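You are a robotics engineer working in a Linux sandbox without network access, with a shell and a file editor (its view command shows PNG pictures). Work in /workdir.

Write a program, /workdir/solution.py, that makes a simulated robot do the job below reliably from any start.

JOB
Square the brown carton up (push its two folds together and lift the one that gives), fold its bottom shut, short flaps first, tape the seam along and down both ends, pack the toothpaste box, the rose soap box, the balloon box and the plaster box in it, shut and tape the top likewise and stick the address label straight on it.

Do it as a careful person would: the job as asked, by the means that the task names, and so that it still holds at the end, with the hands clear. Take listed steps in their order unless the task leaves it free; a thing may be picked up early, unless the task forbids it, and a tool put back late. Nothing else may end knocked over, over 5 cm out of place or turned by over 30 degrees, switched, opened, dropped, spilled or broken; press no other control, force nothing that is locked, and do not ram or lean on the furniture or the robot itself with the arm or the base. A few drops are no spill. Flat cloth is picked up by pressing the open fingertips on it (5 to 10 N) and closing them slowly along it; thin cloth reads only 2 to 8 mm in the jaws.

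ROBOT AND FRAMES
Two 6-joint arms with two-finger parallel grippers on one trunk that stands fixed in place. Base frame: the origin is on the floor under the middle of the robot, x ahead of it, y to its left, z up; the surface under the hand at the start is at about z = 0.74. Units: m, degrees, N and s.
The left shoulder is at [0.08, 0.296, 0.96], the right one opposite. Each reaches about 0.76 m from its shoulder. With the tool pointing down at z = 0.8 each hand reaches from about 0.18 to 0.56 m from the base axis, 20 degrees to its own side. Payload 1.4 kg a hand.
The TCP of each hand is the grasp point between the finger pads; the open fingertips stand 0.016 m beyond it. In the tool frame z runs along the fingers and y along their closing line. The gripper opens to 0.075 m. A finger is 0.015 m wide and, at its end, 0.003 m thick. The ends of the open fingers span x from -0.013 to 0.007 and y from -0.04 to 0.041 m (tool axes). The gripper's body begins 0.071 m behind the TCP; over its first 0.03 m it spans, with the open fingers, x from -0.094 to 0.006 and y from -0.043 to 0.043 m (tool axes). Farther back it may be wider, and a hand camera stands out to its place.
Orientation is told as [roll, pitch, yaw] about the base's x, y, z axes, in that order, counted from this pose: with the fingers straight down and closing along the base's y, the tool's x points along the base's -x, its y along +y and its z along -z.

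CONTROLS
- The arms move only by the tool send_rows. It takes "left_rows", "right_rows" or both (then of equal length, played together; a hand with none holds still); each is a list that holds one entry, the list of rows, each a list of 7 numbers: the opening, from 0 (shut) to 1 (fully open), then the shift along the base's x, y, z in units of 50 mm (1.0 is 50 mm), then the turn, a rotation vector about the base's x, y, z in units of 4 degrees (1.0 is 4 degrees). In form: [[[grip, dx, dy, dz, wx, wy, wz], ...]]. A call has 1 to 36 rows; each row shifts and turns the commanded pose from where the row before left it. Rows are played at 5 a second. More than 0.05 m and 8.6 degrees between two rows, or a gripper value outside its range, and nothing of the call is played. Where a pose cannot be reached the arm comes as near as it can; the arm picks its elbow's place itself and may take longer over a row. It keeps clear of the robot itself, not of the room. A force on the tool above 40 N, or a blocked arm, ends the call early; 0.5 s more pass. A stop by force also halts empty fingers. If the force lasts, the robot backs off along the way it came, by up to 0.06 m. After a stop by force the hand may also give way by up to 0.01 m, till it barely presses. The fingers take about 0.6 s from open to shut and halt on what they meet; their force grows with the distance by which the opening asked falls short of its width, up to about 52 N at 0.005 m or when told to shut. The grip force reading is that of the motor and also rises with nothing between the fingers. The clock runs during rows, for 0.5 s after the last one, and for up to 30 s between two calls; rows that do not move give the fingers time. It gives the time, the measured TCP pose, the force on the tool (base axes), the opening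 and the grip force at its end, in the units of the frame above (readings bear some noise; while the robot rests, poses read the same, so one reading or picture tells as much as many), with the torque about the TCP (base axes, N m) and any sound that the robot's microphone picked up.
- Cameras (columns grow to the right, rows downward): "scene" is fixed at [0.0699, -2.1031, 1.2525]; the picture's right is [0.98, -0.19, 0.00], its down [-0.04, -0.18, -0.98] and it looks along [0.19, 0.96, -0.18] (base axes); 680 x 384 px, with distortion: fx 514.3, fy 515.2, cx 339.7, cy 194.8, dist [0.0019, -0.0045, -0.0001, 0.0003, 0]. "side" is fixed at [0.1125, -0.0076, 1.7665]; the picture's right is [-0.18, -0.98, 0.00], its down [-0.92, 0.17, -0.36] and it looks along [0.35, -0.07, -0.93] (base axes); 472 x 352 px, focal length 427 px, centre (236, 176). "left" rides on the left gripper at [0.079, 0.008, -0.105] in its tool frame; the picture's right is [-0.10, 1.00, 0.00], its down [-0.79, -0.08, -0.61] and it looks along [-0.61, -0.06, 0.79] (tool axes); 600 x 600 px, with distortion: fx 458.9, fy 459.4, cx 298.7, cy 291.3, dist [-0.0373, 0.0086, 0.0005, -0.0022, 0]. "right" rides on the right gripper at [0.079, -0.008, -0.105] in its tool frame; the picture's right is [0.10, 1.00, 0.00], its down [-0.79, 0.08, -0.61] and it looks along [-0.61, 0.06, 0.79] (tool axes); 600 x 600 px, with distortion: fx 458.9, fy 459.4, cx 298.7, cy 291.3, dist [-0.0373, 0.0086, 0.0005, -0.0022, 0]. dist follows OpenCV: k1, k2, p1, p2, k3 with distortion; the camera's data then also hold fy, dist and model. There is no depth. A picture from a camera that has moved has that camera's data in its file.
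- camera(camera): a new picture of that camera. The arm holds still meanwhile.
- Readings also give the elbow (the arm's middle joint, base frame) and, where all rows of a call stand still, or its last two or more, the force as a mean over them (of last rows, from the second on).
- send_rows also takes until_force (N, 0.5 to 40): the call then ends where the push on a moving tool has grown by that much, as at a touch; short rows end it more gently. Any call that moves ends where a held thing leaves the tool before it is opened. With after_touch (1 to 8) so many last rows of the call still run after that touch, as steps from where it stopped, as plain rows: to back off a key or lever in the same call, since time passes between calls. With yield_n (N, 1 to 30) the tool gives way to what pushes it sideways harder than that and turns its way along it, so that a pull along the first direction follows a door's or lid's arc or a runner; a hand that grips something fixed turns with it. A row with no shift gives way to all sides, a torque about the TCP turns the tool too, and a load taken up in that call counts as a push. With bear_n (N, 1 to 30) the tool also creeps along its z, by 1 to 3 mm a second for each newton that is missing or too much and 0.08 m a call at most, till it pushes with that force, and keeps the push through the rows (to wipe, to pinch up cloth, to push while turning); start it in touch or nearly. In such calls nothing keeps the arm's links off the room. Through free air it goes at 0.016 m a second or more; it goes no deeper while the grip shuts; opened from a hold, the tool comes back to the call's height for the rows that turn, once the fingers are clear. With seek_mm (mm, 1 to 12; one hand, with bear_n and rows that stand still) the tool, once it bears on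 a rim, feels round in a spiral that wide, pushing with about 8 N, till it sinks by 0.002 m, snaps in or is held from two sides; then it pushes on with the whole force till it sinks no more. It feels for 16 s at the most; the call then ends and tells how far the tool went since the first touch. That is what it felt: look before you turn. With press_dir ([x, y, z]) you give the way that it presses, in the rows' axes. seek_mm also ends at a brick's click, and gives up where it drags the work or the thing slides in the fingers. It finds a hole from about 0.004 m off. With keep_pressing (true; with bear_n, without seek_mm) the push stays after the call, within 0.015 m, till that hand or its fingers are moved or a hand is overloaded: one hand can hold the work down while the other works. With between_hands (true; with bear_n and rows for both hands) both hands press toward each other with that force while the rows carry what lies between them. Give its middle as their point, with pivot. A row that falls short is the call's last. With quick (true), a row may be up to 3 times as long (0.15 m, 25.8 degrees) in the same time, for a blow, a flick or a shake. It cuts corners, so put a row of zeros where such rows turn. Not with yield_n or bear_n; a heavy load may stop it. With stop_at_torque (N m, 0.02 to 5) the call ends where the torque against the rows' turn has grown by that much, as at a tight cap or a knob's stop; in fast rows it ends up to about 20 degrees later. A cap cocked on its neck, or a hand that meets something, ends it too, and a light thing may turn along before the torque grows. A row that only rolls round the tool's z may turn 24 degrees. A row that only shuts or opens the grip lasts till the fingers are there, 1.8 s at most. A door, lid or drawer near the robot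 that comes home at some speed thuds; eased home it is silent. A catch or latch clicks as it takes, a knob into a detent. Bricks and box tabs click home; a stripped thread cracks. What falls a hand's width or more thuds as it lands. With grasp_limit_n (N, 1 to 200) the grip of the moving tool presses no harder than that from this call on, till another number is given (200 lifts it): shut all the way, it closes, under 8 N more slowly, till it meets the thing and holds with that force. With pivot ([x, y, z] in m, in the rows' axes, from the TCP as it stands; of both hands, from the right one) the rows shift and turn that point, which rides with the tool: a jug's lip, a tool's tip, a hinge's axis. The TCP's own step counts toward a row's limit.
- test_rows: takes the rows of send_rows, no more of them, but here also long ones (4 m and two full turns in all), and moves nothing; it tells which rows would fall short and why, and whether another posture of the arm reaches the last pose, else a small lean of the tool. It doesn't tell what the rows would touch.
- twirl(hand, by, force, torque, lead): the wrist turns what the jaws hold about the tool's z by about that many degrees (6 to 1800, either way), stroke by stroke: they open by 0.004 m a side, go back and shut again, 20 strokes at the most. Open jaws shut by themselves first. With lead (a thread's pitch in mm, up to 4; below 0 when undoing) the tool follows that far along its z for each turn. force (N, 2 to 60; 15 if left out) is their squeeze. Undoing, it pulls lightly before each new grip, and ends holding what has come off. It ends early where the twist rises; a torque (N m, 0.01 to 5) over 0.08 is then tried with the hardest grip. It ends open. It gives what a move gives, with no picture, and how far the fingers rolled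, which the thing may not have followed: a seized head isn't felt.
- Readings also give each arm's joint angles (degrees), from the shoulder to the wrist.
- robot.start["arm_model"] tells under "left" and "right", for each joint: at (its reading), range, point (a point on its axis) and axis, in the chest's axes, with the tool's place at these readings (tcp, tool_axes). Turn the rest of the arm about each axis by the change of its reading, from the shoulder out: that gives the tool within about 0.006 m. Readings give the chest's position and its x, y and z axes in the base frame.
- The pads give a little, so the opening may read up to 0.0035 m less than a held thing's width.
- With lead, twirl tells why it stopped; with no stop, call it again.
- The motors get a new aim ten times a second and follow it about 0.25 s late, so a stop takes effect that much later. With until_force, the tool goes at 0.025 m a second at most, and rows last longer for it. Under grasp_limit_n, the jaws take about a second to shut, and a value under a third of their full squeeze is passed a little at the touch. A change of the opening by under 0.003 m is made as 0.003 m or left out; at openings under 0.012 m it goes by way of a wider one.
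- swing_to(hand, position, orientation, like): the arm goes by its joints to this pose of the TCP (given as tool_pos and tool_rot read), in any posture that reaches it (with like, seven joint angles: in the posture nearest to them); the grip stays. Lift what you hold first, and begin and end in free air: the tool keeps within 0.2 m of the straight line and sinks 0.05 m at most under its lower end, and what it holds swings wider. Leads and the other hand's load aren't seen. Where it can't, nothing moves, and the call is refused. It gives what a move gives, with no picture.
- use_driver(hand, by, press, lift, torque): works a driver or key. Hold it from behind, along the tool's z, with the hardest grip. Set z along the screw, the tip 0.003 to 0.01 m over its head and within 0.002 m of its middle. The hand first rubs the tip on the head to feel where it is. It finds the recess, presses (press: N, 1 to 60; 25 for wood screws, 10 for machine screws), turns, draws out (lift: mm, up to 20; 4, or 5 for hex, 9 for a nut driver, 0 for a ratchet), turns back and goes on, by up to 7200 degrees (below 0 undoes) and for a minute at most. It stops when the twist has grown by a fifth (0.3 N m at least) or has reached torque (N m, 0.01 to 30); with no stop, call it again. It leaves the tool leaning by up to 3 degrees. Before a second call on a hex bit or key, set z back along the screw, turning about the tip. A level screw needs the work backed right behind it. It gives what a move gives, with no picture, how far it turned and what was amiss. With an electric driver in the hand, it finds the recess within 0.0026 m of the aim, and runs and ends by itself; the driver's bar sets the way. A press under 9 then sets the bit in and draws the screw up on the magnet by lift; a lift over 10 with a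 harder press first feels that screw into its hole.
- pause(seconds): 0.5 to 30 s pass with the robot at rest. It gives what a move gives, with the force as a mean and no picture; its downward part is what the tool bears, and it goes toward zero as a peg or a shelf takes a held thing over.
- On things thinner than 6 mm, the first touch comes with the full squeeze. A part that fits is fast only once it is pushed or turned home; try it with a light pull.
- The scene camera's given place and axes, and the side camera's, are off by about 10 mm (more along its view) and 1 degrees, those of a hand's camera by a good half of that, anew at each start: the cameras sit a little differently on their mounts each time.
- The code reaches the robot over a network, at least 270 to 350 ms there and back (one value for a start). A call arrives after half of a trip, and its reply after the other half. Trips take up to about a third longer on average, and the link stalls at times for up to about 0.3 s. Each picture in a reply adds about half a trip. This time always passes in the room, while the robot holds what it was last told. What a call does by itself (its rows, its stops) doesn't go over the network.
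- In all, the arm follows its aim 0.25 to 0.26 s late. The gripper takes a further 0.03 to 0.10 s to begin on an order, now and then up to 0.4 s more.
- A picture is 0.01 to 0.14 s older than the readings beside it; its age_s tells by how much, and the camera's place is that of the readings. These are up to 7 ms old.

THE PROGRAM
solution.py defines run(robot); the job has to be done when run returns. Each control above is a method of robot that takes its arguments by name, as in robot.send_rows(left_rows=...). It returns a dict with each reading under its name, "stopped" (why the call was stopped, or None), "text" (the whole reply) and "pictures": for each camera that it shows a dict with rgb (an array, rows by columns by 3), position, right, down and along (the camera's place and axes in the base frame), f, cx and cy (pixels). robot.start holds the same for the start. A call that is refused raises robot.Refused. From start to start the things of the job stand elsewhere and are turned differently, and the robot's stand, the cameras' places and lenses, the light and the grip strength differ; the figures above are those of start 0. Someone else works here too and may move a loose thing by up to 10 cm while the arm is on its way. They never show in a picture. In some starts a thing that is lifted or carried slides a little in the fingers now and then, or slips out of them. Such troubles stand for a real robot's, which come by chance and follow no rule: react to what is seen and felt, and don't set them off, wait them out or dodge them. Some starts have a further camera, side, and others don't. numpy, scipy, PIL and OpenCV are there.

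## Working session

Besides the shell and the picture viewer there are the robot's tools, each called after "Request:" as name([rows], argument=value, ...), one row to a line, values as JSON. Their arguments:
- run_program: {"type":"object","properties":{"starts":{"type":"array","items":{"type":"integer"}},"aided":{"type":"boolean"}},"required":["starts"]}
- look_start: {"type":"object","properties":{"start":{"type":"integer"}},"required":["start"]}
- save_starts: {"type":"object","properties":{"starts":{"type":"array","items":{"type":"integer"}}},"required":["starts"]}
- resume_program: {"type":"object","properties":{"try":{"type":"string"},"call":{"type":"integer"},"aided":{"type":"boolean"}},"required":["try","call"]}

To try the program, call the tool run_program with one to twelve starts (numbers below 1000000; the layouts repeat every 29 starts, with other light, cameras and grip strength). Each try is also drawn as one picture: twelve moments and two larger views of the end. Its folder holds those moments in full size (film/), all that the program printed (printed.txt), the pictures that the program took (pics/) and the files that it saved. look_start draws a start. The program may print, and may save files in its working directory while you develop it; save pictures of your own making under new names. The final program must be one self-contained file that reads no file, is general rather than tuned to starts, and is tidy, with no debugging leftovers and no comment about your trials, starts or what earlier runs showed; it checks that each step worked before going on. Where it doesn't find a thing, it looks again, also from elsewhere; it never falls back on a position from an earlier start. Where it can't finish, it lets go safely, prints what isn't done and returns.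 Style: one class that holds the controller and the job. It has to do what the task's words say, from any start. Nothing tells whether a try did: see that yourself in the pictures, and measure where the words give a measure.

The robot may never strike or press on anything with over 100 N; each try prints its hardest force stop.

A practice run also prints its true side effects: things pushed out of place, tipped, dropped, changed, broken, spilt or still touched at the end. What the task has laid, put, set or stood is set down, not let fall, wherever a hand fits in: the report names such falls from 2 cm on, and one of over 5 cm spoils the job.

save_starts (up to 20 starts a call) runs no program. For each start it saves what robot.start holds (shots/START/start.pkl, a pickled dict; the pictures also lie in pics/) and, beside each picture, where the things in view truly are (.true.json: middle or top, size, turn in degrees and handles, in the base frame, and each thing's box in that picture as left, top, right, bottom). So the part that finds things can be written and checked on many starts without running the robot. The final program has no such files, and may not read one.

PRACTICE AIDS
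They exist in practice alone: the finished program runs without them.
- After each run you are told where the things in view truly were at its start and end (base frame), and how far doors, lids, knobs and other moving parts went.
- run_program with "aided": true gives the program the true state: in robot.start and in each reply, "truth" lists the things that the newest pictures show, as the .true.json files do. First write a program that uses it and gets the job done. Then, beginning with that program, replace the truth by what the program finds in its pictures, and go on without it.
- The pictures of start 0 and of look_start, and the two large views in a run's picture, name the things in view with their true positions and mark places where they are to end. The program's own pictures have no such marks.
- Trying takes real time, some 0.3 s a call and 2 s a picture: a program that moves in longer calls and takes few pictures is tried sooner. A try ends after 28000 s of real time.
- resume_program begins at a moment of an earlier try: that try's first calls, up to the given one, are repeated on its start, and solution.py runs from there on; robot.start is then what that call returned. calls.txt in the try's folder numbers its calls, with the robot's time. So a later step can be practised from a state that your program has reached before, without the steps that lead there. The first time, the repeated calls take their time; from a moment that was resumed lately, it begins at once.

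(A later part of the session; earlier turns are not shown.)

```bash
cd /workdir && cat src/p4*.py src/p5*.py
```

```text
    # ---------------------------------------------------------------- taking and putting

    def take(self, name, plan, width, force, weight):
        """Grips a thing and lifts it. plan() gives the hand, its pose in the thing's frame and its opening."""
        for _ in range(6):
            h, H, opening = plan()
            expected = self.places[name]
            self.bring(**{h: (raised(expected @ H, 0.06), opening)})
            if not self.spot([self.snap(h)], name):
                self.find(name, h, self.other(h))
            elif close_to(expected, self.places[name], 0.012, 8):
                T, balls = self.places[name] @ H, balls_at(spots(self.solid(name, np.eye(4)), 0.03, 0.9), 0.004)
                self.go(h, raised(T, 0.04))
                if self.feel(h, T, 10) < 0.008 and self.grip(h, width, force):
                    self.held[h] = SimpleNamespace(name=name, pose=inverse(self.tool(h)) @ self.places.pop(name),
                                                   width=self.width(h), weight=weight, balls=balls, origin=T @ inverse(H))
                    self.go(h, raised(T, 0.06), speed=0.015)
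                    self.check_hold(h)
                    return h
                self.set_jaws(h, opening)
                self.go(h, raised(T, 0.06))
        raise RuntimeError(f'the {name} cannot be gripped')

    def holds(self, h):
        return self.held[h] is not None and self.width(h) > 0.6 * self.held[h].width

    def check_hold(self, h):
        if not self.holds(h):
            raise RuntimeError(f'the {self.held[h].name} has slipped out')

    def put(self, h, T, above=0.06, into=None):
        """Sets what a hand holds down at T, coming straight from above, and lets go of it."""
        held = self.held[h]
        goal = T @ inverse(held.pose)
        self.bring(**{h: (raised(goal, above), 0)})
        self.check_hold(h)
        if into:
            self.confirm(into, h)
        way = [raised(goal, z) for z in np.linspace(above, 0.02, 5)]
        self.go(h, way[1:], speed=0.015)
        trim = pose(step(self.tool(h), raised(goal, 0.02))[0] * (0.7, 0.7, 1))
        self.feel(h, trim @ raised(goal, -0.002), 5)
        self.places[held.name], self.held[h] = T, None
        self.set_jaws(h, min(1.0, (held.width + 0.011) / JAW))
        self.go(h, way[::-1], speed=0.02)

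    def box_grips(self, name):
        """Poses of a hand across a box's width, in the box's frame, upright ones first."""
        tip = max(0.007, self.sizes[name][2] - 0.019) * Z
        return [turn(Z, way) @ pose(tip + off * X) @ turn(Y, lean) @ tip_at((0, 0, 0), -Z, x=X)
                for lean in sorted(range(-30, 46, 5), key=abs) for off in (0, -0.018, 0.018) for way in (0, 180)]

    def box_opening(self, name):
        return min(1.0, (self.sizes[name][1] + 0.022) / JAW)

    def pick_ease(self, h, name, H, opening, T=None):
        T = (self.places[name] if T is None else T) @ H
        return self.ease(h, [T, raised(T, 0.05)], self.obstacles(name), opening)

    def take_box(self, name, plan):
        return self.take(name, plan, self.sizes[name][1], 9, 0.5)

    @staticmethod
    def gun_grip(kind):
        """The hand on the gun's handle: for 'carrying' with its camera behind, for 'taping' turned the other way round."""
        tip = (-0.052, HANDLE[1], 0.006)
        return tip_at(tip, -Z, x=X) if kind == 'taping' else tip_at(tip, sin(30) * X - cos(30) * Z, x=-X)

    def take_gun(self, kind):
        """Takes the gun; where it lies the wrong way round for that grip, it is first turned with the other one."""
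        ease = {k: self.pick_ease('right', 'tape gun', self.gun_grip(k), 0.65) for k in ('carrying', 'taping')}
        best = max(ease, key=ease.get)
        if ease[kind] < 0.001 and best != kind:
            self.take_gun(best)
            self.put('right', self.parking)
        self.take('tape gun', lambda: ('right', self.gun_grip(kind), 0.65), 0.022, 200, 4.7)

    # ---------------------------------------------------------------- making room

    def choose_places(self):
        """Chooses where the carton is to lie for squaring, to stand for taping and to stand for packing."""
        near, fixed = self.table.near, self.obstacles('carton', 'tape gun', *BOXES)
        self.gun_home, self.bench = self.places['tape gun'], on_table(max(0.46, near + 0.11), -0.11, 10)
        self.packing = on_table(max(0.4, near + 0.075), -0.03, 0)

        def for_squaring(T):
            hands = self.squaring_hands(T)
            return min(0.02, clearance(balls_at(spots(self.solid('carton', T), 0.05), 0), fixed),
                       *(self.ease(h, poses, fixed, 0) for h, poses in hands.items())) - 0.05 * abs(T[0, 3] - 0.45) - 0.02 * abs(T[1, 3] + 0.05)
        self.squaring = max((on_table(x, y, 0) for x, y in grid(max(0.41, near + 0.09) + np.arange(0, 0.05, 0.02),
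                                                                np.arange(-0.15, 0, 0.02))), key=for_squaring)
        self.landing = max((self.packing @ on_table(*place) @ pose(-TABLE * Z) for place in
                            grid((0, 0.02, 0.04), (0, -0.03, -0.06), (0, 5, 10, 15, 20))),
                           key=lambda T: min(0.015, *(self.ease(h, poses, fixed, 1) for h, poses in self.landing_hands(T).items()))
                           - 0.0001 * bearing(T[:, 0]) - 0.02 * length(T[:3, 3] - self.packing[:3, 3]))
        shut = SimpleNamespace(lying=False, shear=0, upper=np.full(4, 90), lower=np.full(4, 90))
        gun = np.vstack([balls_at(spots(self.solid('tape gun'), 0.03), 0),
                         self.body('right', self.reachable('right', self.gun_home @ self.gun_grip('carrying')), 0.65)])
        self.finishing = max((pose((x, y, 0)) @ self.bench for y, x in grid((0, 0.04, 0.08, 0.12), (0, -0.03))),
                             key=lambda T: min(0.035, clearance(gun, self.parts('carton', T, shut)[0][1])))

    def reserved(self):
        """Balls that fill the room which the carton and the hands will need close to the table."""
        flat = [blend(self.places['carton'], self.squaring, k) for k in (0, 0.5, 1)]
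        floors = [block(T, (0.27, 0.41, 0.002)) for T in flat] + [block(self.squaring, (0.27, 0.26, 0.002), -0.05 * Y)]
        floors += [block(T, (0.2, 0.27, 0.002)) for T in (self.bench, self.packing, self.landing, self.finishing)]
        arms = [self.body(h, self.reachable(h, T), 0.9 * (k == 1 and h == 'left'))
                for k, hands in enumerate((self.squaring_hands(self.squaring), self.landing_hands(self.landing)))
                for h, poses in hands.items() for T in poses]
        balls = np.vstack([balls_at(spots(floors, 0.03) + 0.01 * Z, 0), *arms])
        return balls[balls[:, 2] - balls[:, 3] < TABLE + 0.09]

    def support(self, points):
        """How far the points stay from the table's edges."""
        table = self.table
        return min((points[:, 0] - table.near).min(), (points[:, 1] - table.right).min(), (table.left - points[:, 1]).min())

    def free_places(self, name, places, balls, blocks):
        """The places for a thing, with the room that it has there, best first."""
        shape = self.solid(name, np.eye(4))
        points = spots(shape, 0.04)
        feet = points[points[:, 0] > -0.01] if name == 'tape gun' else 0.8 * points
        for T in (on_table(*place) for place in places):
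            room = self.support(apply(T, feet)) + 0.005
            if room > 0 and (room := min(room, clearance(balls, T @ shape))) > 0:
                yield min(room, clearance(balls_at(apply(T, points), 0), blocks)), T

    def make_room(self):
        """Moves the gun and any box that is in the way of the work aside."""
        if self.bench is None:
            self.choose_places()
        reserved, fixed = self.reserved(), self.obstacles('carton', 'tape gun', *BOXES)
        grips = [self.gun_grip(kind) for kind in ('carrying', 'taping')]
        places = [place for place in grid(np.arange(0.3, 0.66, 0.02), np.arange(-0.62, -0.3, 0.02), range(40, 111, 10))
                  if self.margin('right', *(raised(on_table(*place) @ H, z) for H in grips for z in (0, 0.05))) > 3]
        rated = [(min(room, 0.03, 1.5 * self.ease('right', [T @ H for H in grips], fixed, 0.65)), T)
                 for room, T in self.free_places('tape gun', places, reserved, fixed)]
        if not rated:
            raise RuntimeError('there is no room to lay the tape gun aside')
        self.parking = max(rated, key=lambda entry: entry[0])[1]
        hands = [self.body('right', self.reachable('right', T), 0.65) for T in (self.parking @ grips[0], self.parking @ grips[1])]
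        reserved = np.vstack([reserved, *hands, balls_at(spots(self.solid('tape gun', self.parking), 0.03), 0.005)])
        for name in BOXES:
            if clearance(reserved, self.solid(name)) < 0.01:
                self.stow(name, reserved)
        if not close_to(self.places['tape gun'], self.parking, 0.02, 8):
            self.take_gun('carrying')
            self.put('right', self.parking)

    def stow(self, name, reserved):
        """Sets a box down outside the reserved room, where it is easily taken again."""
        chosen = SimpleNamespace()

        def plan():
            start, opening, others = self.places[name], self.box_opening(name), self.obstacles(name)
            h = 'right' if name == 'plaster box' else 'left'
            grips = sorted(self.box_grips(name), key=lambda H: -min(0.008, self.pick_ease(h, name, H, opening)))[:6]
            places = grid(np.arange(0.25, 0.7, 0.025), HANDS[h] * np.arange(0.1, 0.65, 0.025), range(0, 180, 30))
            options = sorted(((min(room, 0.03) - 0.02 * length(T[:3, 3] - start[:3, 3]), T)
                              for room, T in self.free_places(name, places, reserved, others) if room > 0.008), key=lambda e: -e[0])
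            rated = [(min(0.012, self.ease(h, [T @ H, raised(T @ H, 0.05)], others, opening)) + 0.3 * room - 0.0003 * rank, H, T)
                     for room, P in options[:200] for T in (P, P @ turn(Z, 180)) for rank, H in enumerate(grips)]
            if not rated:
                raise RuntimeError(f'there is no room to set the {name} aside')
            _, H, chosen.place = max(rated, key=lambda entry: entry[0])
            return h, H, opening
        self.put(self.take_box(name, plan), chosen.place)

    # ---------------------------------------------------------------- squaring the carton up

    def see_carton(self):
        return self.find('carton', 'right', 'left', least=2)

    def slide_flat(self):
        """Slides the flat carton to its place, with both hands pressing on the flaps that point to the robot."""
        for _ in range(4):
            start = self.see_carton()
            if close_to(start, self.squaring, 0.018, 5):
                return
            way, blocks = [blend(start, self.squaring, k) for k in np.linspace(0, 1, 5)], self.obstacles('carton')
            hands = {h: max((pose((-0.075, HANDS[h] * y, 0.008)) @ turn(Z, yaw) @ turn(X, -HANDS[h] * roll) @ turn(Y, -pitch)
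                             @ DOWN @ pose(-TIP * Z) for y, yaw, roll, pitch in grid((0.12, 0.08), (0, -25, 25), (0, 15, -15), (0, 15, 30))),
                            key=lambda H: min(0.015, self.ease(h, [T @ H for T in way[::2]], blocks, 0))) for h in HANDS}
            drag = step(start, self.squaring)[0]
            drag = 2.5 * drag / max(length(drag), 0.03)
            at = lambda h, T, force=0 * Z: self.pushing(h, np.eye(4), T @ hands[h], force)
            self.bring(**{h: (raised(at(h, start), 0.05), 0) for h in HANDS})
            for h in HANDS:
                self.feel(h, raised(at(h, start), -0.01), 4)
                hands[h] = raised(hands[h], self.tool(h)[2, 3] - (start @ hands[h])[2, 3])
            self.move(**{h: [at(h, start, -6 * Z)] + [at(h, T, drag - 6 * Z) for T in way] + [at(h, way[-1], -6 * Z)] for h in HANDS},
                      speed=0.01, spin=3)
            self.move(**{h: raised(at(h, way[-1]), 0.06) for h in HANDS})
            self.places['carton'] = self.squaring
        raise RuntimeError('the flat carton does not slide')

    @staticmethod
    def at_fold(h, angle, slid=0.0, lift=0.0):
        """A shut hand at its fold when the short walls have risen by an angle; the frame is under the lower long wall."""
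        if h == 'left':
            y, z, roll = 0.123 - (lift - 0.003) * cos(angle) / sin(angle) * (lift > 0), lift, -np.interp(angle, (72, 85, 108), (20, 32, 48))
        else:
            lean, depth = np.interp(angle, (0, 85, 108), (12, 18, 42)), np.interp(angle, (0, 45, 108, 150), (0.008, 0.015, 0.015, 0.004))
            y = -0.123 - 0.17 * cos(angle) - 0.0035 * sin(angle) - depth * sin(lean)
            z, roll = 0.002 + 0.17 * sin(angle) - depth * cos(lean), 14 - lean
        return pose((-0.01, y - slid, z)) @ turn(X, roll) @ turn(Y, -15) @ DOWN @ pose(-TIP * Z)

    @staticmethod
    def slide_for(O):
        """How far the carton is to slide to the right while it opens, to come within easy reach of the right hand."""
        return max(0.05, O[1, 3] + 0.145)

    def squaring_hands(self, T):
        O = T @ pose(0.085 * Y)
        return {'left': [pose(0.012 * Y) @ O @ self.at_fold('left', 2), O @ self.at_fold('left', 108, self.slide_for(O), 0.03)],
                'right': [pose(-0.012 * Y) @ O @ self.at_fold('right', 2), O @ self.at_fold('right', 141, self.slide_for(O))]}

    def open_tube(self, strength):
        """Pushes the folds together, lifts the right one and takes it far past square, since the card springs back."""
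        O, begin = self.places['carton'] @ pose(0.085 * sin(self.carton.shear) * Y), max(2.0, 90 - self.carton.shear)
        slide, floor = self.slide_for(O), {'left': 0.0, 'right': 0.002}

        def at(h, angle, push=0.0, down=0.0, slid=0.0, lift=0.0, off=0.0):
            T = pose((0, HANDS[h] * off, floor[h])) @ self.at_fold(h, angle, slid * slide, lift)
            return self.pushing(h, O, T, (0, -HANDS[h] * push, -down))

        def rise(*angles):
            pushes = np.interp(angles, (11, 16, 22, 30, 45, 72), (strength, 0.8 * strength, 14, 10, 6, 3))
            self.move([at('left', begin, push, 3 + push / 5) for push in pushes],
                      [at('right', a, push, 0.4 * push * sin(a)) for a, push in zip(angles, pushes)], speed=0.008, spin=3)
        self.bring(**{h: (raised(at(h, begin, off=0.015), 0.06), 0) for h in HANDS})
        self.confirm('carton', *HANDS)
        self.move(**{h: raised(at(h, begin, off=0.015), 0.015) for h in HANDS})
        for h in HANDS if begin < 8 else ['left']:
            self.feel(h, raised(at(h, begin, off=0.015), -0.014), 5)
            floor[h] += self.fingertip(h)[2] - TABLE
        self.move([at('left', begin, 0, 4, off=0.005), at('left', begin, 8, 8)],
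                  [at('right', begin, off=0.005), at('right', begin, 8 * cos(begin))], speed=0.008)
        self.note('at', 'closed in')
        rise(begin)
        self.note('at', 'squeezed')
        rise(*[a for a in (6, 11, 16, 22, 30, 40) if a > begin] or [begin])
        self.note('at', 'rise', 'right wall')
        if begin < 40 and length(self.fingertip('left') - self.fingertip('right')) > 0.404:
            self.move(right=[at('right', a, 4) for a in (20, 6, begin)], speed=0.01)
            self.move(**{h: [at(h, begin, off=0.015), raised(at(h, begin, off=0.015), 0.06)] for h in HANDS})
            return
        rise(50, 60, 72)
        self.move(left=at('left', 72, 2, lift=0.03), speed=0.005)
        stages = ((75, 0.35), (85, 0.7), (95, 0.93), (108, 1))
        self.move([at('left', a, 2, 0, slid, 0.03) for a, slid in stages], [at('right', a, 2, 1, slid) for a, slid in stages],
                  speed=0.008, spin=3)
        away = at('left', 108, slid=1, lift=0.03)
        self.move(left=[pose(apply(O, (0, 0.055, 0.04)) - O[:3, 3]) @ away, pose(apply(O, (0, 0.13, 0.13)) - O[:3, 3]) @ away])
        self.move(right=[at('right', a, 0, 2, 1) for a in (120, 132, 141)], speed=0.008, spin=3)
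        self.note('at', 'over', 'right wall')
        self.move(right=[at('right', a, slid=1) for a in (120, 100, 80, 65)], speed=0.01)
        self.move(right=raised(at('right', 65, slid=1, off=0.02), 0.06))
        self.places['carton'], self.carton.shear = O @ pose(-(slide + 0.015) * Y), 10.0

    def square_up(self):
        for strength in (26, 30, 33):
            if self.carton.shear > 80:
                self.slide_flat()
            self.open_tube(strength)
            self.see_carton()
            if self.carton.shear < 25:
                return
        raise RuntimeError('the carton does not open')

    def stand_up(self):
        """Takes the lying carton by its upper flap and tips it on end, drawing its far edge along the table."""
        start = self.see_carton()
        shear, edge = self.carton.shear, start @ pose(0.135 * X)

        def way(goal):
            poses = []
            for angle in (-1, 0, 5, 10, 20, 30, 40, 50, 60, 70, 80, 90):
                E = blend(edge, goal @ pose(-0.088 * X), np.clip((angle - 5) / 45, 0, 1))
                pitch = max(15, angle + 12)
                hinge = apply(turn(Y, max(angle, 0)), (-0.186, -0.02 - 0.085 * sin(shear), 0.004 + 0.17 * cos(shear)))
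                along = cos(pitch) * X - sin(pitch) * Z
                nip = hinge - 0.06 * (X if angle <= 0 else along) + (angle < 0) * np.array([-0.05, 0, 0.01])
                poses.append(E @ aimed(nip, cos(25) * along + sin(25) * Y, y=cross(Y, along)))
            return poses
        goal = max((self.bench @ pose((x, y, 0)) @ turn(Z, yaw) for x, y, yaw in grid((0, -0.02, -0.04), (0, 0.03, 0.06), (0, -10))
                    if self.bench[0, 3] + x > self.table.near + 0.095),
                   key=lambda T: min(4, self.margin('right', *way(T))) - 30 * length(T[:3, 3] - self.bench[:3, 3]))
        poses = way(goal)
        self.bring(right=(poses[0], 1))
        self.move(right=poses[1], speed=0.015)
        if not self.grip('right', 0.0035, 15):
            self.move(right=(poses[0], 1))
            raise RuntimeError('the flap of the lying carton was missed')
        self.move(right=poses[2:], speed=0.015, spin=5)
        self.note('at', 'stood', 'flap', 'inside')
        self.set_jaws('right', 0.5)
        self.move(right=poses[-1] @ pose(-0.045 * Z))
        self.places['carton'], self.carton.lying = goal, False

    def flap(self, k, angle, radius, off=0.0):
        """For an upper flap, in the carton's frame: a point at a radius, `off` its outer face; its direction; that face's normal."""
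        out, (half, high) = level(90 * k), ((0.0865, 0.051), (0.1215, 0.047))[k % 2]
        along, normal = cos(angle) * Z - sin(angle) * out, cos(angle) * out + sin(angle) * Z
        return half * out + high * Z + radius * along + off * normal, along, normal

    def shift(self, goal, distance=0.012, angle=3):
        """Draws the standing carton to a place, unless it stands there."""
        for _ in range(4):
            start = self.see_carton()
            if close_to(start, goal, distance, angle):
                return
            way = [self.carton_frame(blend(start, goal, k)) for k in (0, 0.33, 0.67, 1)]
            if self.draw_by_top(way) if self.carton.upper[2] > 30 else self.draw_by_flap(way):
                self.places['carton'] = goal
        raise RuntimeError('the carton cannot be put in its place')

    def draw_by_flap(self, way):
        (tip, along, _), blocks = self.flap(2, self.carton.upper[2], 0.05), self.obstacles('carton')
        options = [(h, tip_at(tip + (0.085 * sin(self.carton.shear) + 0.02 * HANDS[h]) * Y,
                              -cos(lean) * along - HANDS[h] * sin(lean) * Y, x=HANDS[h] * Y))
                   for h in ('right', 'left') for lean in (30, 40, 20, 50)]
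        h, H = max(options, key=lambda option: min(0.008, self.ease(option[0], [K @ option[1] for K in way], blocks, 0.7)))
        self.bring(**{h: (way[0] @ H @ pose(-0.06 * Z), 0.7)})
        self.confirm('carton', h)
        self.go(h, way[0] @ H, speed=0.015)
        gripped = self.grip(h, 0.0035, 15)
        if gripped:
            self.go(h, [K @ H for K in way[1:]], speed=0.012, spin=3)
        self.set_jaws(h, 0.6)
        self.go(h, self.aim[h] @ pose(-0.06 * Z))
        return gripped

    def draw_by_top(self, way):
        options = [(h, tip_at(TOP * Z, -cos(lean) * Z - HANDS[h] * sin(lean) * Y, x=HANDS[h] * Y)) for h in HANDS for lean in (25, 35)]
        h, H = max(options, key=lambda option: min(8, self.margin(option[0], *(raised(K @ option[1], z) for K in way for z in (0, 0.05)))))
        drag = step(way[0], way[-1])[0]
        drag = 4 * drag / max(length(drag), 0.03)
        at = lambda K, force: self.pushing(h, np.eye(4), K @ H, force)
        self.bring(**{h: (raised(way[0] @ H, 0.08), 0.93)})
        self.confirm('carton', h)
        self.go(h, [raised(way[0] @ H, 0.01), at(way[0], -14 * Z)], speed=0.01)
        self.go(h, [at(K, drag - 14 * Z) for K in way] + [at(way[-1], -14 * Z)], speed=0.01, spin=3)
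        self.go(h, [way[-1] @ H, raised(way[-1] @ H, 0.08)], speed=0.015)
        return True
```

```bash
cd /workdir && cat src/p6*.py src/p7*.py
```

```text
    # ---------------------------------------------------------------- shutting and taping

    def fold_flaps(self):
        """Folds the upper flaps in. The right hand bridges both short ones till the far flap leans over them."""
        self.shift(self.bench)
        K = self.carton_frame()

        def short(h, angle, push=4, lean=None, lift=0.0):
            tip, _, normal = self.flap(2 - HANDS[h], angle, np.interp(angle, (-25, 0, 90), (0.065, 0.06, 0.052)), 0.005)
            out, lean = HANDS[h] * Y, lean or np.interp(angle, (0, 60, 90, 135), (45, 42, 36, 28))
            T = tip_at(tip + (0.03, 0, lift), 0.3 * X - sin(lean) * out - cos(lean) * Z, x=out)
            return self.pushing(h, K, T, -normal * np.interp(angle, (-5, 10), (0, push)))

        def bridge(y, z):
            return K @ pose((-0.008, y, 0.049 + z)) @ turn(Y, -10) @ tip_at((0, 0, 0), sin(37) * Y - cos(37) * Z, x=Y)

        def pinch(angle, push=0, back=0.0):
            tip, along, _ = self.flap(0, angle, 0.055)
            T = tip_at(tip + 0.086 * Y, -cos(62) * along - sin(62) * Y, x=Y) @ pose(-back * Z)
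            return self.pushing('left', K, T, -push * (Z + 0.3 * X))

        def near(angle, y, radius=0.07, push=None, lift=0.0):
            tip, _, normal = self.flap(2, angle, radius, 0.004)
            push = np.interp(angle, (-5, 10, 90), (0, 0.3, 0.42)) / radius if push is None else push
            return self.pushing('right', K, tip_at(tip + (0, y, lift), 0.3 * X + sin(33) * Y - cos(33) * Z, x=Y), -push * normal)

        def far(angle, roll, width, push=7.5, back=0):
            (tip, _, normal), (_, up, side) = self.flap(0, angle, 0.06, 0.003), self.flap(0, roll, 0)
            T = tip_at(tip + 0.086 * Y - width / 2 * side, -cos(58) * up - sin(58) * Y, x=Y)
            return self.pushing('left', K, T, -push * normal - back * X), width / JAW

        self.bring(**{h: (short(h, -25, lift=0.06), 0) for h in HANDS})
        self.confirm('carton', *HANDS)
        self.move(**{h: [short(h, a) for a in (-20, 0, 20, 40, 60, 80, 100, 115, 130)] for h in HANDS}, speed=0.012, spin=5)
        self.note('at', 'shorts', 'flap')
        self.move([short('left', 115, 2), short('left', 102, 2, 50)],
                  [short('right', *at) for at in ((115, 2), (102, 1), (75, 0), (45, 0))]
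                  + [pose(K[:3, :3] @ (0, -0.03, 0.07)) @ short('right', 45, 0)], speed=0.012)
        self.carton.upper[1::2] = 102, 69
        self.travel('right', bridge(-0.04, 0.13))
        self.move(right=[bridge(0.03, 0.09), bridge(0.046, 0.06)])
        self.move(right=[bridge(0.046, 0.03), bridge(0.052, -0.012)], speed=0.01)
        self.note('at', 'bridge', 'flap')
        self.move([pose(K[:3, :3] @ (0, y, z)) @ short('left', 95, 0, 50) for y, z in ((0, 0.004), (0.025, 0.02), (0.08, 0.065))]
                  + [(pinch(0, back=0.07), 0.65), pinch(0)], speed=0.02)
        if not self.grip('left', 0.0035, 20):
            raise RuntimeError('the far flap was missed')
        self.move([pinch(0, 6), pinch(15, 8), pinch(32, 7), pinch(47, 7)], speed=0.008, spin=4)
        self.note('at', 'lean', 'flap')
        self.move(right=[bridge(0.035, 0.02), bridge(-0.03, 0.115), near(-22, 0, lift=0.05), near(-22, 0.04), near(-3, 0.05)], speed=0.02)
        self.move([far(49, 42, 0.012), far(53, 20, 0.025), far(58, 5, 0.032)], near(5, 0.06), speed=0.008, spin=4)
        self.move(3 * [far(58, 5, 0.032, back=1)] + [far(58, 5, 0.032)],
                  [near(20, 0.06), near(35, 0.06), near(50, 0.05), near(65, 0.03, 0.065), near(78, 0.01, 0.06), near(90, -0.01, 0.055, 10)],
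                  speed=0.008)
        self.note('at', 'near', 'flap')
        self.move([far(65, 0, 0.045), far(80, 0, 0.056), far(90, 0, 0.056, 16)], speed=0.008, spin=4)
        self.note('at', 'far', 'flap')
        shut = max(self.over_top(self.fingertip(h))[2] for h in HANDS) < 0.012
        self.move(right=near(90, -0.08, 0.055, 0, 0.08))
        self.move([self.straddle(0.1, 0.02, lean=55), self.straddle(0.1, 0.09, lean=45)], speed=0.015)
        self.carton.upper[:] = 53, 87, 53, 87
        self.see_carton()
        if not shut or self.carton.upper[::2].min() < 30:
            raise RuntimeError('the flaps do not shut')

    def over_top(self, point):
        """Where a point lies, counted from the middle of the shut carton's top."""
        return apply(inverse(self.carton_frame()), point) - TOP * Z

    def straddle(self, y, z, push=0, lean=40, swing=0, roll=0, width=0.07):
        """The left hand's goal with one open finger on each long flap."""
        back = level(90 + swing)
        T = tip_at((0, y, TOP + z), -cos(lean) * Z - sin(lean) * back, x=back) @ turn(Z, roll)
        return self.pushing('left', self.carton_frame(), T, -push * Z), width / JAW

    def gun_hand(self, y, z, pitch, push=0 * Z, trim=0 * Z):
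        """The right hand's aim for the gun's roller to be over or beside the seam, with the gun pitched back from upright."""
        seat = self.held['right'].pose
        gun = aimed(trim + (0, y, TOP + z), -X, x=-sin(pitch) * Y - cos(pitch) * Z) @ pose(-ROLLER)
        return self.pushing('right', self.carton_frame(), gun @ inverse(seat), push, apply(seat, ROLLER))

    def cross_arms(self):
        """Chooses the gun's pitch on the left wall and the left hand's hold on the top that keep the arms apart."""
        def arm(h, T, opening=None):
            return min(0.02, self.margin(h, T) / 400), self.bulk(h, self.reachable(h, T), opening)
        guns = {pitch: [arm('right', self.gun_hand(WALL, z, pitch - less, -7 * Y)) for z, less in ((-0.008, 0), (-0.055, 10))]
                for pitch in (80, 84, 88)}
        holds = {(y, *way): arm('left', self.straddle(y, 0, 0, *way)[0], 0.5)
                 for y, *way in grid((0.035, 0.05), (30, 40, 50), (45, 55, 65), (0, -15))}
        return max(itertools.product(guns, holds), key=lambda pair: min(
            min(margin, holds[pair[1]][0], gap(balls, holds[pair[1]][1]) - 0.005) for margin, balls in guns[pair[0]]))

    def lay_strip(self):
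        """Lays tape up the right wall, along the seam and down the left wall. Returns whether it was heard to unwind on each."""
        trim, (pitch, (y, *way)), heard = np.zeros(3), self.cross_arms(), []

        def roll(*legs, push=0 * Z, speed=0.007, bearing_on=None):
            self.move(right=[self.gun_hand(*leg, push * (k or len(legs) == 1), trim) for k, leg in enumerate(legs)], speed=speed, spin=5)
            self.check_hold('right')
            miss = self.over_top(apply(self.tool('right') @ self.held['right'].pose, ROLLER)) - (0, *legs[-1][:2])
            trim[0] -= 0.7 * miss[0]
            if bearing_on:
                trim[bearing_on] = np.clip(miss[bearing_on], -0.025, 0.025)
            self.note('roll', legs[-1], miss)
            return 'rip' in self.reading['text']

        self.move([self.straddle(-0.03, 0.05)])
        self.move([self.straddle(-0.03, 0.035, 6), self.straddle(-0.03, 0, 15), self.straddle(-0.03, 0, 22)], speed=0.008)
        if self.over_top(self.fingertip('left'))[2] > 0.012:
            raise RuntimeError('the flaps do not lie flat')
        self.carton.upper[:] = 90
        roll((-0.17, 0.02, -3), (-0.16, -0.05, -3), speed=0.02)
        roll(*2 * [(-WALL, -0.05, -3)], push=7 * Y, bearing_on=1)
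        heard.append(roll((-WALL, 0.005, -3), push=7 * Y))
        roll((-0.13, 0.03, 0), (-0.112, 0.028, 3))
        roll(*2 * [(-0.112, 0.012, 3)], push=-8 * Z, bearing_on=2)
        heard.append(roll((-0.07, 0.012, 3), push=Y - 9 * Z))
        roll((-0.07, 0.012, 3), push=-15 * Z)
        self.move([self.straddle(-0.03, 0), self.straddle(0.02, 0.03), self.straddle(0.2, 0.06, lean=50)], speed=0.02)
        self.retire('left')
        for along, back, push in ((-0.035, 20, 14), (0, 40, 10), (0.045, 55, 8), (0.09, 68, 8)):
            heard.append(roll((along, 0.012, back), push=Y - push * Z, bearing_on=2))
        roll((0.145, 0.012, 68), push=Y - 7 * Z)
        roll((0.15, -0.008, pitch))
        self.travel('left', *self.straddle(y, 0.08, 0, *way, 0.038))
        self.move([self.straddle(y, z, push, *way, 0.038) for z, push in ((0.02, 0), (0, 5), (0, 25))], speed=0.012)
        roll((0.143, -0.008, pitch))
        roll(*2 * [(WALL, -0.008, pitch)], push=-7 * Y)
        heard.append(roll((WALL, -0.058, pitch - 10), push=-7 * Y))
        roll((0.16, -0.055, pitch - 10))
        self.move([self.straddle(y, z, 0, *way, 0.038) for z in (0, 0.08)])
        self.retire('left')
        roll((0.19, 0, 60), (0.19, 0.1, 45), speed=0.03)
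        return all(heard)

    def tape_seam(self):
        self.see_carton()
        self.take_gun('taping')
        self.travel('right', self.gun_hand(-0.19, 0.04, -3))
        gun = self.solid('tape gun', self.tool('right') @ self.held['right'].pose)
        self.gauge('right', self.look('left', spots(gun, 0.04)))
        self.travel('left', *self.straddle(-0.03, 0.09))
        self.confirm('carton', 'left')
        laid = self.lay_strip()
        self.put('right', self.parking)
        if not laid:
            raise RuntimeError('the tape did not take')

    # ---------------------------------------------------------------- turning over and packing

    @staticmethod
    def at_ends(T, height, angle, tilt=0, off=0.0):
        """The hands on the short walls of the carton, over T and turned over by an angle: the left is the crank, the right the pivot."""
        K = raised(T, height) @ turn(X, tilt) @ turn(Y, angle)
        crank, pivot = K @ tip_at((0, 0.1235 + off, -0.018), -Y, x=X) @ turn(Z, -10), apply(K, (0, -0.1235 - off, -0.018))
        return {'left': turn(T[:3, 0], 7 - tilt, apply(crank, TIP * Z) + 0.03 * Z) @ crank,
                'right': tip_at(pivot, T[:3, :3] @ (cos(10) * level(50) - sin(10) * Z), x=-T[:3, 0])}

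    def landing_hands(self, T):
        return {h: [self.at_ends(T, height, 180, off=off)[h] for height, off in ((0.0525, 0), (0.0525, 0.02), (0.2, 0.05))] for h in HANDS}

    def turn_over(self):
        """Lifts the carton between both hands, turns it about its long axis and sets it down on its taped bottom."""
        start = self.see_carton()
        way = [(start, 0.136, 0, 0), (start, 0.156, 0, 0)]
        way += [(blend(start, self.landing, a / 180), np.interp(a, (0, 30, 90, 150, 180), (0.175, 0.2, 0.195, 0.16, 0.12)), a, 7)
                for a in range(0, 181, 15)]
        way += [(self.landing, 0.0775, 180, 0), (self.landing, 0.0525, 180, 0)]

        def goals(stages, push=0, off=0.0):
            return {h: [(self.pushing(h, np.eye(4), self.at_ends(*stage, off)[h], push * (Z / 30 - HANDS[h] * stage[0][:3, 1])), 0.9 * (h == 'left'))
                        for stage in stages] for h in HANDS}
        self.bring(**{h: goal for h, (goal,) in goals([(start, 0.2, 0, 0)], off=0.04).items()})
        self.confirm('carton', *HANDS)
        self.move(**goals(way[:1], off=0.025))
        self.move(**goals(way[:1]), speed=0.006)
        self.move(**goals(way[:1], 15), speed=0.006)
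        self.note('at', 'squeeze', 'inside')
        if abs((self.fingertip('left') - self.fingertip('right')) @ start[:3, 1] - 0.247) > 0.015:
            raise RuntimeError('the carton is not between the hands')
        self.move(**goals(way[1:3], 15), speed=0.01, spin=5)
        self.move(**goals(way[3:-2], 15), speed=0.015, spin=6)
        self.move(**goals(way[-2:-1], 15), speed=0.01)
        self.move(**goals(way[-1:], 15), speed=0.004)
        self.note('at', 'down', 'inside')
        self.places['carton'], self.carton.shear = self.landing, self.carton.shear * -1
        self.carton.upper, self.carton.lower = np.zeros(4), np.full(4, 90.0)
        self.move(**goals(way[-1:]), speed=0.008)
        self.move(**goals(way[-1:], off=0.02), speed=0.008)
        self.move(**goals([(self.landing, 0.2, 180, 0)], off=0.05))
        self.see_carton()

    def seat(self, name, h, H):
        """The best way to set a box, held like this, in its place in the carton: how easy it is, and the box's pose."""
        (x, y, z), (long, wide, high), K = SEATS[name], self.sizes[name], self.carton_frame()
        walls, options = self.solid('carton'), []
        for way, roll, nod in grid((90, -90), (0, 7, 14), (0, -10, 10, -20, 20)):
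            middle = (x, y, z - 0.044 + (high + wide * sin(roll) + long * abs(sin(nod))) / 2)
            T = K @ pose(middle) @ turn(Y, -roll * np.sign(x)) @ turn(Z, way) @ turn(Y, nod) @ pose(-high / 2 * Z)
            if self.margin(h, T @ H, raised(T @ H, 0.12)) > 0:
                ease = self.ease(h, [T @ H, raised(T @ H, 0.04)], walls, (wide + 0.01) / JAW)
                options.append((min(ease, 0.01) - 0.0002 * abs(nod) - 0.0001 * roll, T))
        return max(options, key=lambda option: option[0], default=(-1, None))

    def pack(self, name):
        if name not in self.packed:
            self.shift(self.packing)
            opening = self.box_opening(name)

            def plan():
                picks = [(self.pick_ease(h, name, H, opening), h, H) for h in HANDS for H in self.box_grips(name)]
                rated = [(min(ease + 0.004, self.seat(name, h, H)[0]), h, H) for ease, h, H in picks if ease > -0.005]
                if not rated:
                    raise RuntimeError(f'the {name} is out of reach')
                return *max(rated, key=lambda entry: entry[0])[1:], opening
            h = self.take_box(name, plan)
            self.gauge(h)
            T = self.seat(name, h, inverse(self.held[h].pose))[1]
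            if T is None:
                raise RuntimeError(f'the {name} has turned in the fingers')
            self.put(h, T, TABLE + 0.205 - T[2, 3], 'carton')
            self.packed[name] = self.places.pop(name)
        inside = np.array([block(self.carton_frame(), (0.16, 0.23, 0.09))])
        views = []
        for h in HANDS:
            views.append(self.look(h, spots(self.solid(name, self.packed[name]), 0.03), views, (70, 90)))
            if (views[-1].masks[BOXES[name][0]] & covered(views[-1], inside)).sum() > 300:
                return
        self.places[name] = on_table(*self.packed.pop(name)[:2, 3], 0)
        raise RuntimeError(f'the {name} is not in the carton')
```

```bash
cd /workdir && cat src/p8*.py src/run.py src/dev.py mk.sh rs.py dev/f2.py tmp/ed.py tmp/rd.py
```

```text
    # ---------------------------------------------------------------- the label

    def return_gun(self):
        if not close_to(self.find('tape gun', 'right', 'left'), self.gun_home, 0.02, 10):
            self.take_gun('carrying')
            self.put('right', self.gun_home)
            if not close_to(self.find('tape gun', 'right', 'left'), self.gun_home, 0.03, 15):
                raise RuntimeError('the tape gun is not back in its place')

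    def stick_label(self):
        """The left hand peels the label off its feeder and lays it beside the seam, and the right hand dabs it down."""
        self.shift(self.finishing, 0.02, 10)
        self.find('label', 'left', 'right')
        spot, blocks = self.carton_frame() @ pose((-0.038, 0, TOP)), self.obstacles('label')
        nip = lambda H, back=0.0: self.places['label'] @ pose((-0.047 - back, 0, FEEDER_TOP)) @ H
        lay = lambda H, droop, z=0.0: spot @ pose((0, 0.104 * cos(droop) - 0.057, 0.104 * sin(droop) + z)) @ turn(Z, -90) @ H
        dab = lambda y, z, push=0, x=0.0: self.pushing('right', spot, tip_at((x, y, z), sin(25) * Y - cos(25) * Z, x=-Y), -push * Z)
        H = max((turn(Y, tilt) @ turn(Z, swing) @ tip_at((0, 0, 0), X, x=side * Y)
                 for swing, tilt, side in grid((0, 15, -15, 30, -30), (30, 35, 25, 40), (1, -1))),
                key=lambda H: min(0.006, self.ease('left', [nip(H), nip(H, 0.04), lay(H, 42), lay(H, 6, 0.006)], blocks, 0.3)))
        self.bring(left=(raised(nip(H, 0.05), 0.04), 0.35))
        self.confirm('label', 'left')
        self.move([nip(H, 0.04), nip(H, 0.015)], speed=0.01)
        self.move(pose(0.7 * step(self.tool('left'), nip(H, 0.015))[0]) @ nip(H), speed=0.006)
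        self.set_jaws('left', 0, grasp_limit_n=15)
        self.move(raised(nip(H), 0.06), speed=0.008)
        self.move(raised(nip(H), 0.14), speed=0.015)
        hanging = inverse(H) @ turn(Y, 42) @ pose(0.047 * X)
        self.held['left'] = SimpleNamespace(name='label', pose=hanging, width=-1, weight=0,
                                            balls=balls_at(spots([block(np.eye(4), LABEL)], 0.03), 0.015))
        self.bring(left=(lay(H, 42, 0.05), 0))
        view = self.look('right', spots([block(lay(H, 42, 0.05) @ hanging, LABEL)], 0.03))
        self.held['left'] = None
        if evidence(view, 'white', spots([block(self.tool('left') @ hanging, LABEL)], 0.015, 0.7)[None]).mean() < 0.3:
            raise RuntimeError('the label is not in the fingers')
        self.travel('right', dab(-0.14, 0.1), 0)
        self.move([lay(H, droop) for droop in (42, 30, 20, 10, 6)], speed=0.008)
        self.move(right=dab(-0.045, 0.03))
        self.move(right=[dab(-0.045, 0), dab(-0.045, 0, 5)], speed=0.008)
        self.set_jaws('left', 0.16)
        self.move(pose(spot[:3, :3] @ (0, 0.04, 0.005)) @ lay(H, 6), speed=0.006)
        self.move(pose(spot[:3, :3] @ (0, 0.07, 0.06)) @ lay(H, 6))
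        self.retire('left')
        self.labelled = True
        dabs = [dab(-0.045, 0), dab(-0.045, 0.015)]
        for x, y in ((0, 0), (0.02, 0.042), (-0.02, 0.042)):
            dabs += [dab(y, z, push, x) for z, push in ((0.015, 0), (0, 0), (0, 6), (0, 0), (0.015, 0))]
        self.move(right=dabs + [dab(0.042, 0.08)], speed=0.01)
        view = self.look('right', spots([block(spot @ turn(Z, 90), LABEL)], 0.03), slope=(60, 90))
        x, _, agreeing = fit([view], lambda x: (view.camera[None], [('white', np.array(
            [block(spot @ pose((*x[:2], 0)) @ turn(Z, 90 + x[2]), LABEL)]))]), (0.02, 0.02, 10), (40, 20, 10, 5, 3))
        self.note('stuck', x, agreeing)
        if agreeing < 20 or abs(x[2]) > 10:
            print('The label does not lie straight on the carton.')

    # ---------------------------------------------------------------- the job

    def recover(self):
        """Backs both hands off, sets down what they still hold and takes them out of the way."""
        for h, held in self.held.items():
            if held and not self.holds(h):
                T = self.tool(h) @ held.pose
                self.places[held.name], self.held[h] = on_table(*T[:2, 3], bearing(T[:, 0])), None
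            if not self.held[h] and self.width(h) > 0.001:
                self.set_jaws(h, min(1.0, self.width(h) / JAW + 0.2))
            self.go(h, raised(self.aim[h] @ pose(-0.03 * Z), 0.04), speed=0.015)
            self.rebase(h)
        for h, held in self.held.items():
            if held:
                self.put(h, held.origin)
        self.retire(*HANDS)

    def attempt(self, what, action):
        """Whether an action succeeds in a few tries."""
        for _ in range(4):
            for act in (action, self.recover):
                try:
                    act()
                    if act is action:
                        return True
                except (RuntimeError, self.robot.Refused) as trouble:
                    print(f'Trying to {what}: {trouble}.')
        return False

    def steps(self):
        return [('find the things', self.survey), ('make room', self.make_room),
                ('square the carton up', self.square_up), ('stand it on end', self.stand_up),
                ('fold the bottom shut', self.fold_flaps), ('tape the bottom', self.tape_seam),
                ('turn the carton over', self.turn_over),
                *((f'pack the {name}', lambda name=name: self.pack(name)) for name in BOXES),
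                ('fold the top shut', self.fold_flaps), ('tape the top', self.tape_seam),
                ('stick the label on', self.stick_label), ('put the tape gun back', self.return_gun),
                ('take the hands away', lambda: self.retire(*HANDS))]

    def work(self):
        steps = self.steps()
        while steps and self.attempt(*steps[0]):
            steps.pop(0)
        print('Not done: ' + ', '.join(what for what, _ in steps) + '.' if steps else 'The job is done.')


def run(robot):
    Packer(robot).work()


import re, pickle, time, traceback, sys
RESUME=''
np.set_printoptions(suppress=True,linewidth=170,precision=1)
def mm(v): return np.round(np.array(v)*1000).astype(int)
TN={'carton':'brown carton right wall','label':'address label','tape gun':'blue tape gun'}
class Tap:
    Refused=None
    def __init__(s,robot): s.r=robot; s.start=robot.start; s.Refused=robot.Refused; s.n=0; s.truth={}; s.fresh=[]; s.note(robot.start,'start',{})
    def note(s,rep,name,kw):
        if rep.get('truth') is not None and rep.get('pictures'):
            for t in rep['truth']: s.truth[t['name']]=t
            s.fresh=[t['name'] for t in rep['truth']]
        r=dict(rep); r['pictures']={k:{a:b for a,b in p.items() if a!='rgb'} for k,p in (rep.get('pictures') or {}).items()}
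        with open('replies.pkl','ab') as f: pickle.dump((s.n,name,kw,r),f)
    def __getattr__(s,name):
        def call(**kw):
            rep=getattr(s.r,name)(**kw); s.n+=1; s.note(rep,name,kw)
            if name=='send_rows':
                if rep['stopped'] and 'as much as was asked' not in rep['stopped']: print(f"   STOP #{s.n}",rep['stopped'][:120])
                for l in rep['text'].split('\n'):
                    if l and not re.match(r"(heard|stops so|clock|left_|right_|chest|left joints|right joints|stopped)",l): print(f"   >> #{s.n}",l[:160])
            return rep
        return call
class Dev(Packer):
    verbose=False
    def __init__(s,robot):
        super().__init__(robot if 'plain' in vars(type(robot)) else Tap(robot)); s.stage=0
        if RESUME and robot.start['clock']>1:
            st,n,truth=pickle.loads(bytes.fromhex(RESUME)); s.__dict__.update(st); s.robot.n=n; s.robot.truth=truth
    def save(s):
        with open('state.pkl','ab') as f: pickle.dump(({k:v for k,v in s.__dict__.items() if k not in ('robot','reading','views')},s.robot.n,s.robot.truth),f)
    def play(s,paths,**kw):
        for h,P in paths.items():
            m,T=min(((s.margin(h,T),T) for T,_ in P),key=lambda a:a[0])
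            if m<-4: print(f"   !! #{s.robot.n} reach {h} {m:.0f}",mm(T[:3,3]),np.round(s.joints(h,T)).astype(int))
        ok=super().play(paths,**kw); s.save(); return ok
    def true_place(s,name):
        T=s.robot.truth
        if name=='carton':
            if not all(f'brown carton {w} wall' in s.robot.fresh for w in ('left','right')): return None
            a,b=[np.array(T[f'brown carton {w} wall']['centre']) for w in ('left','right')]; return on_table(*((a+b)/2)[:2],wrap(bearing(a-b)-90,180))
        t=T.get(TN.get(name,name))
        if t and t['name'] in s.robot.fresh: return on_table(*t['centre'][:2],t['yaw']+90*(name=='label'))
    def err(s,name,T=None):
        T=s.places[name] if T is None else T; P=s.true_place(name)
        return '?' if P is None else f"{mm(T[:2,3]-P[:2,3])}{wrap(bearing(T[:,0])-bearing(P[:,0]),180):.1f}"
    def gun_true(s):
        if 'blue tape gun' not in s.robot.fresh: return None
        P=s.tool('right')@s.held['right'].pose; t=s.robot.truth['blue tape gun']; v=np.array(t['handles'][0])-t['centre']
        def res(w):
            R=Rotation.from_rotvec(w).as_matrix()@P[:3,:3]; x=R[:,0]
            return np.r_[(R@[-.0934,-.0175,0]-v)/.0006,(np.degrees(np.arccos(R[2,2]))-t.get('tilt',0))/.3,wrap(bearing(x)-t['yaw'])/(.3/max(np.hypot(*x[:2]),.02)),w*3]
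        w=least_squares(res,np.zeros(3)).x; return pose(t['centre'],Rotation.from_rotvec(w).as_matrix()@P[:3,:3])@pose(-.029*Z)
    def true_roller(s):
        if not s.robot.truth: return ''
        s.peek(); G=s.gun_true(); P=s.true_place('carton')
        if G is None or P is None: return '?'
        return f"{mm(apply(inverse(s.carton_frame(P)),apply(G,ROLLER))-TOP*Z)} C{s.err('carton')}"
    def note(s,name,*a):
        if not s.verbose: return
        n=f'#{s.robot.n}'
        if name=='calibration': print('  cal',a[1],[s.offsets[h] for h in HANDS])
        elif name=='roll': print('  ',n,'roll',mm(a[0][:2]),'miss',mm(a[1]),np.round(s.force('right')).astype(int),*re.findall('heard: (.*)',s.reading['text']),'true',s.true_roller())
        elif name=='gauge': print('  ',n,'gauge',mm(a[0][:3]),a[0][3:],'sd',a[1][:3]*1000,a[1][3:],a[2])
        elif name=='confirm': print('  ',n,'confirm',*a[:3],mm(a[3][0][:2]),'%.1f'%a[3][1][2])
        elif name=='stuck': print('  ',n,'label',mm(a[0][:2]),a[0][2],a[1])
        elif name=='at': print('  ',n,a[0],s.at('left'),s.at('right'),(s.peek(),s.brief(*a[1:]))[1] if s.robot.truth and a[1:] else '')
        elif s.stage: print('  ',n,name,mm(a[0][:2,3]),'%.0f'%bearing(a[0][:,0]),'err',s.err(name,a[0]),'sd %.1f %.1f n %d ev %.2f'%(a[1][:2].max()*1000,a[1][2],a[2],a[3])) if name not in BOXES else 0
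    def see_carton(s):
        T=super().see_carton()
        if s.verbose: print('     form %.0f'%s.carton.shear,np.round(s.carton.upper).astype(int),s.brief('flap','right wall') if s.robot.truth else '')
        return T
    def recover(s):
        e=sys.last_trouble
        if e: print('    ','<'.join(f'{f.name}:{f.lineno}' for f in traceback.extract_tb(e.__traceback__)[:0:-1][:5]),f'#{s.robot.n}')
        s.peek('side','scene'); super().recover()
    def drive(s,last=99,tries=True):
        out=sys.stdout; sys.stdout=open('log.txt','w',buffering=1); s.verbose=True; steps=s.steps(); end='done'
        def guarded(act):
            try: act()
            except Exception as e:
                sys.last_trouble=e
                if not tries: raise ValueError(str(e))
                raise
        try:
            while s.stage<min(len(steps),last+1):
                what,act=steps[s.stage]; s.save(); print(f"== {s.stage} {what} #{s.robot.n} t{s.reading['clock']:.0f}")
                if not s.attempt(what,lambda: guarded(act)): end='gave up: '+what; break
                if s.stage==0: print('  ',mm(list(vars(s.table).values())),*[n[:4] for n in s.places])
                s.stage+=1
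            s.save()
        except Exception: end=f'crash in {what} #{s.robot.n}'; traceback.print_exc(file=sys.stdout); s.peek('side','scene')
        print(end); sys.stdout=out; print(end)
    def brief(s,*keys):
        o=[]
        for n in sorted(s.robot.fresh):
            t=s.robot.truth[n]
            if any(k in n for k in keys):
                m=''.join(w[0] for w in n.split()[2:]) if 'carton' in n else n.split()[-2]
                o.append(f"{m}:{t['now']:.0f}" if 'now' in t else f"{m or 'C'}:{mm(t.get('centre',t.get('top')))}y{t.get('yaw'):.0f}t{t.get('tilt')}")
        return ' '.join(o)
    def peek(s,*cs):
        for c in cs or ('side',):
            if c in s.robot.start['pictures'] or s.robot.start['clock']>1: s.robot.camera(camera=c)
    def at(s,h): return f"{h[0]} tip{mm(s.fingertip(h))} F{np.round(s.force(h)).astype(int)} w{s.width(h)*1000:.0f}"
#!/bin/bash
# ./mk.sh dev/eN.py ... : program parts + dev layer + experiment;  ./mk.sh final : the finished program
cd /workdir
if [ "$1" = final ]; then cat src/p[0-9]*.py src/run.py > solution.py; else cat src/p[0-9]*.py src/dev.py "$@" > solution.py; fi
python3 -m py_compile solution.py
#!/usr/bin/env python3
# ./rs.py TRY CALL : after mk.sh, embeds the Dev state of that moment in solution.py
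import sys,pickle
tr,call=sys.argv[1],int(sys.argv[2]); best=None
with open(f'/workdir/runs/{tr}/state.pkl','rb') as f:
    try:
        while True:
            st=pickle.load(f)
            if st[1]<=call: best=st
    except EOFError: pass
best=(best[0],call,best[2]); best[0].pop('stage',None) if len(sys.argv)>3 else None
if len(sys.argv)>3: best[0]['stage']=int(sys.argv[3])
s=open('/workdir/solution.py').read().replace("RESUME=''","RESUME='%s'"%pickle.dumps(best).hex()); open('/workdir/solution.py','w').write(s); print('stage',best[0]['stage'])
def run(robot): Dev(robot).drive(tries=False)
def sub(f,*pairs):
    s=open('/workdir/'+f).read()
    for a,b in zip(pairs[::2],pairs[1::2]):
        assert s.count(a)==1,(f,a,s.count(a)); s=s.replace(a,b)
    open('/workdir/'+f,'w').write(s)
def between(f,a,b,new):
    s=open('/workdir/'+f).read(); i=s.index(a); j=s.index(b,i) if b else len(s); open('/workdir/'+f,'w').write(s[:i]+new+s[j:])
import pickle,sys,numpy as np
np.set_printoptions(suppress=True,linewidth=200,precision=1)
def recs(run):
    with open(f'/workdir/runs/{run}/replies.pkl','rb') as f:
        try:
            while True: yield pickle.load(f)
        except EOFError: pass
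if __name__=='__main__':
    a,b=map(int,sys.argv[2:4])
    for n,name,kw,r in recs(sys.argv[1]):
        if a<=n<=b and 'left_force' in r:
            print(n,name,{k:(len(v[0]) if k.endswith('rows') else v) for k,v in kw.items()},*[f"{h[0]} {np.round(np.array(r[h+'_tool_pos'])*1000).astype(int)} {np.array(r[h+'_tool_rot'])} F{np.round(r[h+'_force']).astype(int)} w{r[h+'_gripper_width']*1000:.0f}" for h in ('left','right')],(r['stopped'] or '')[:30])
```

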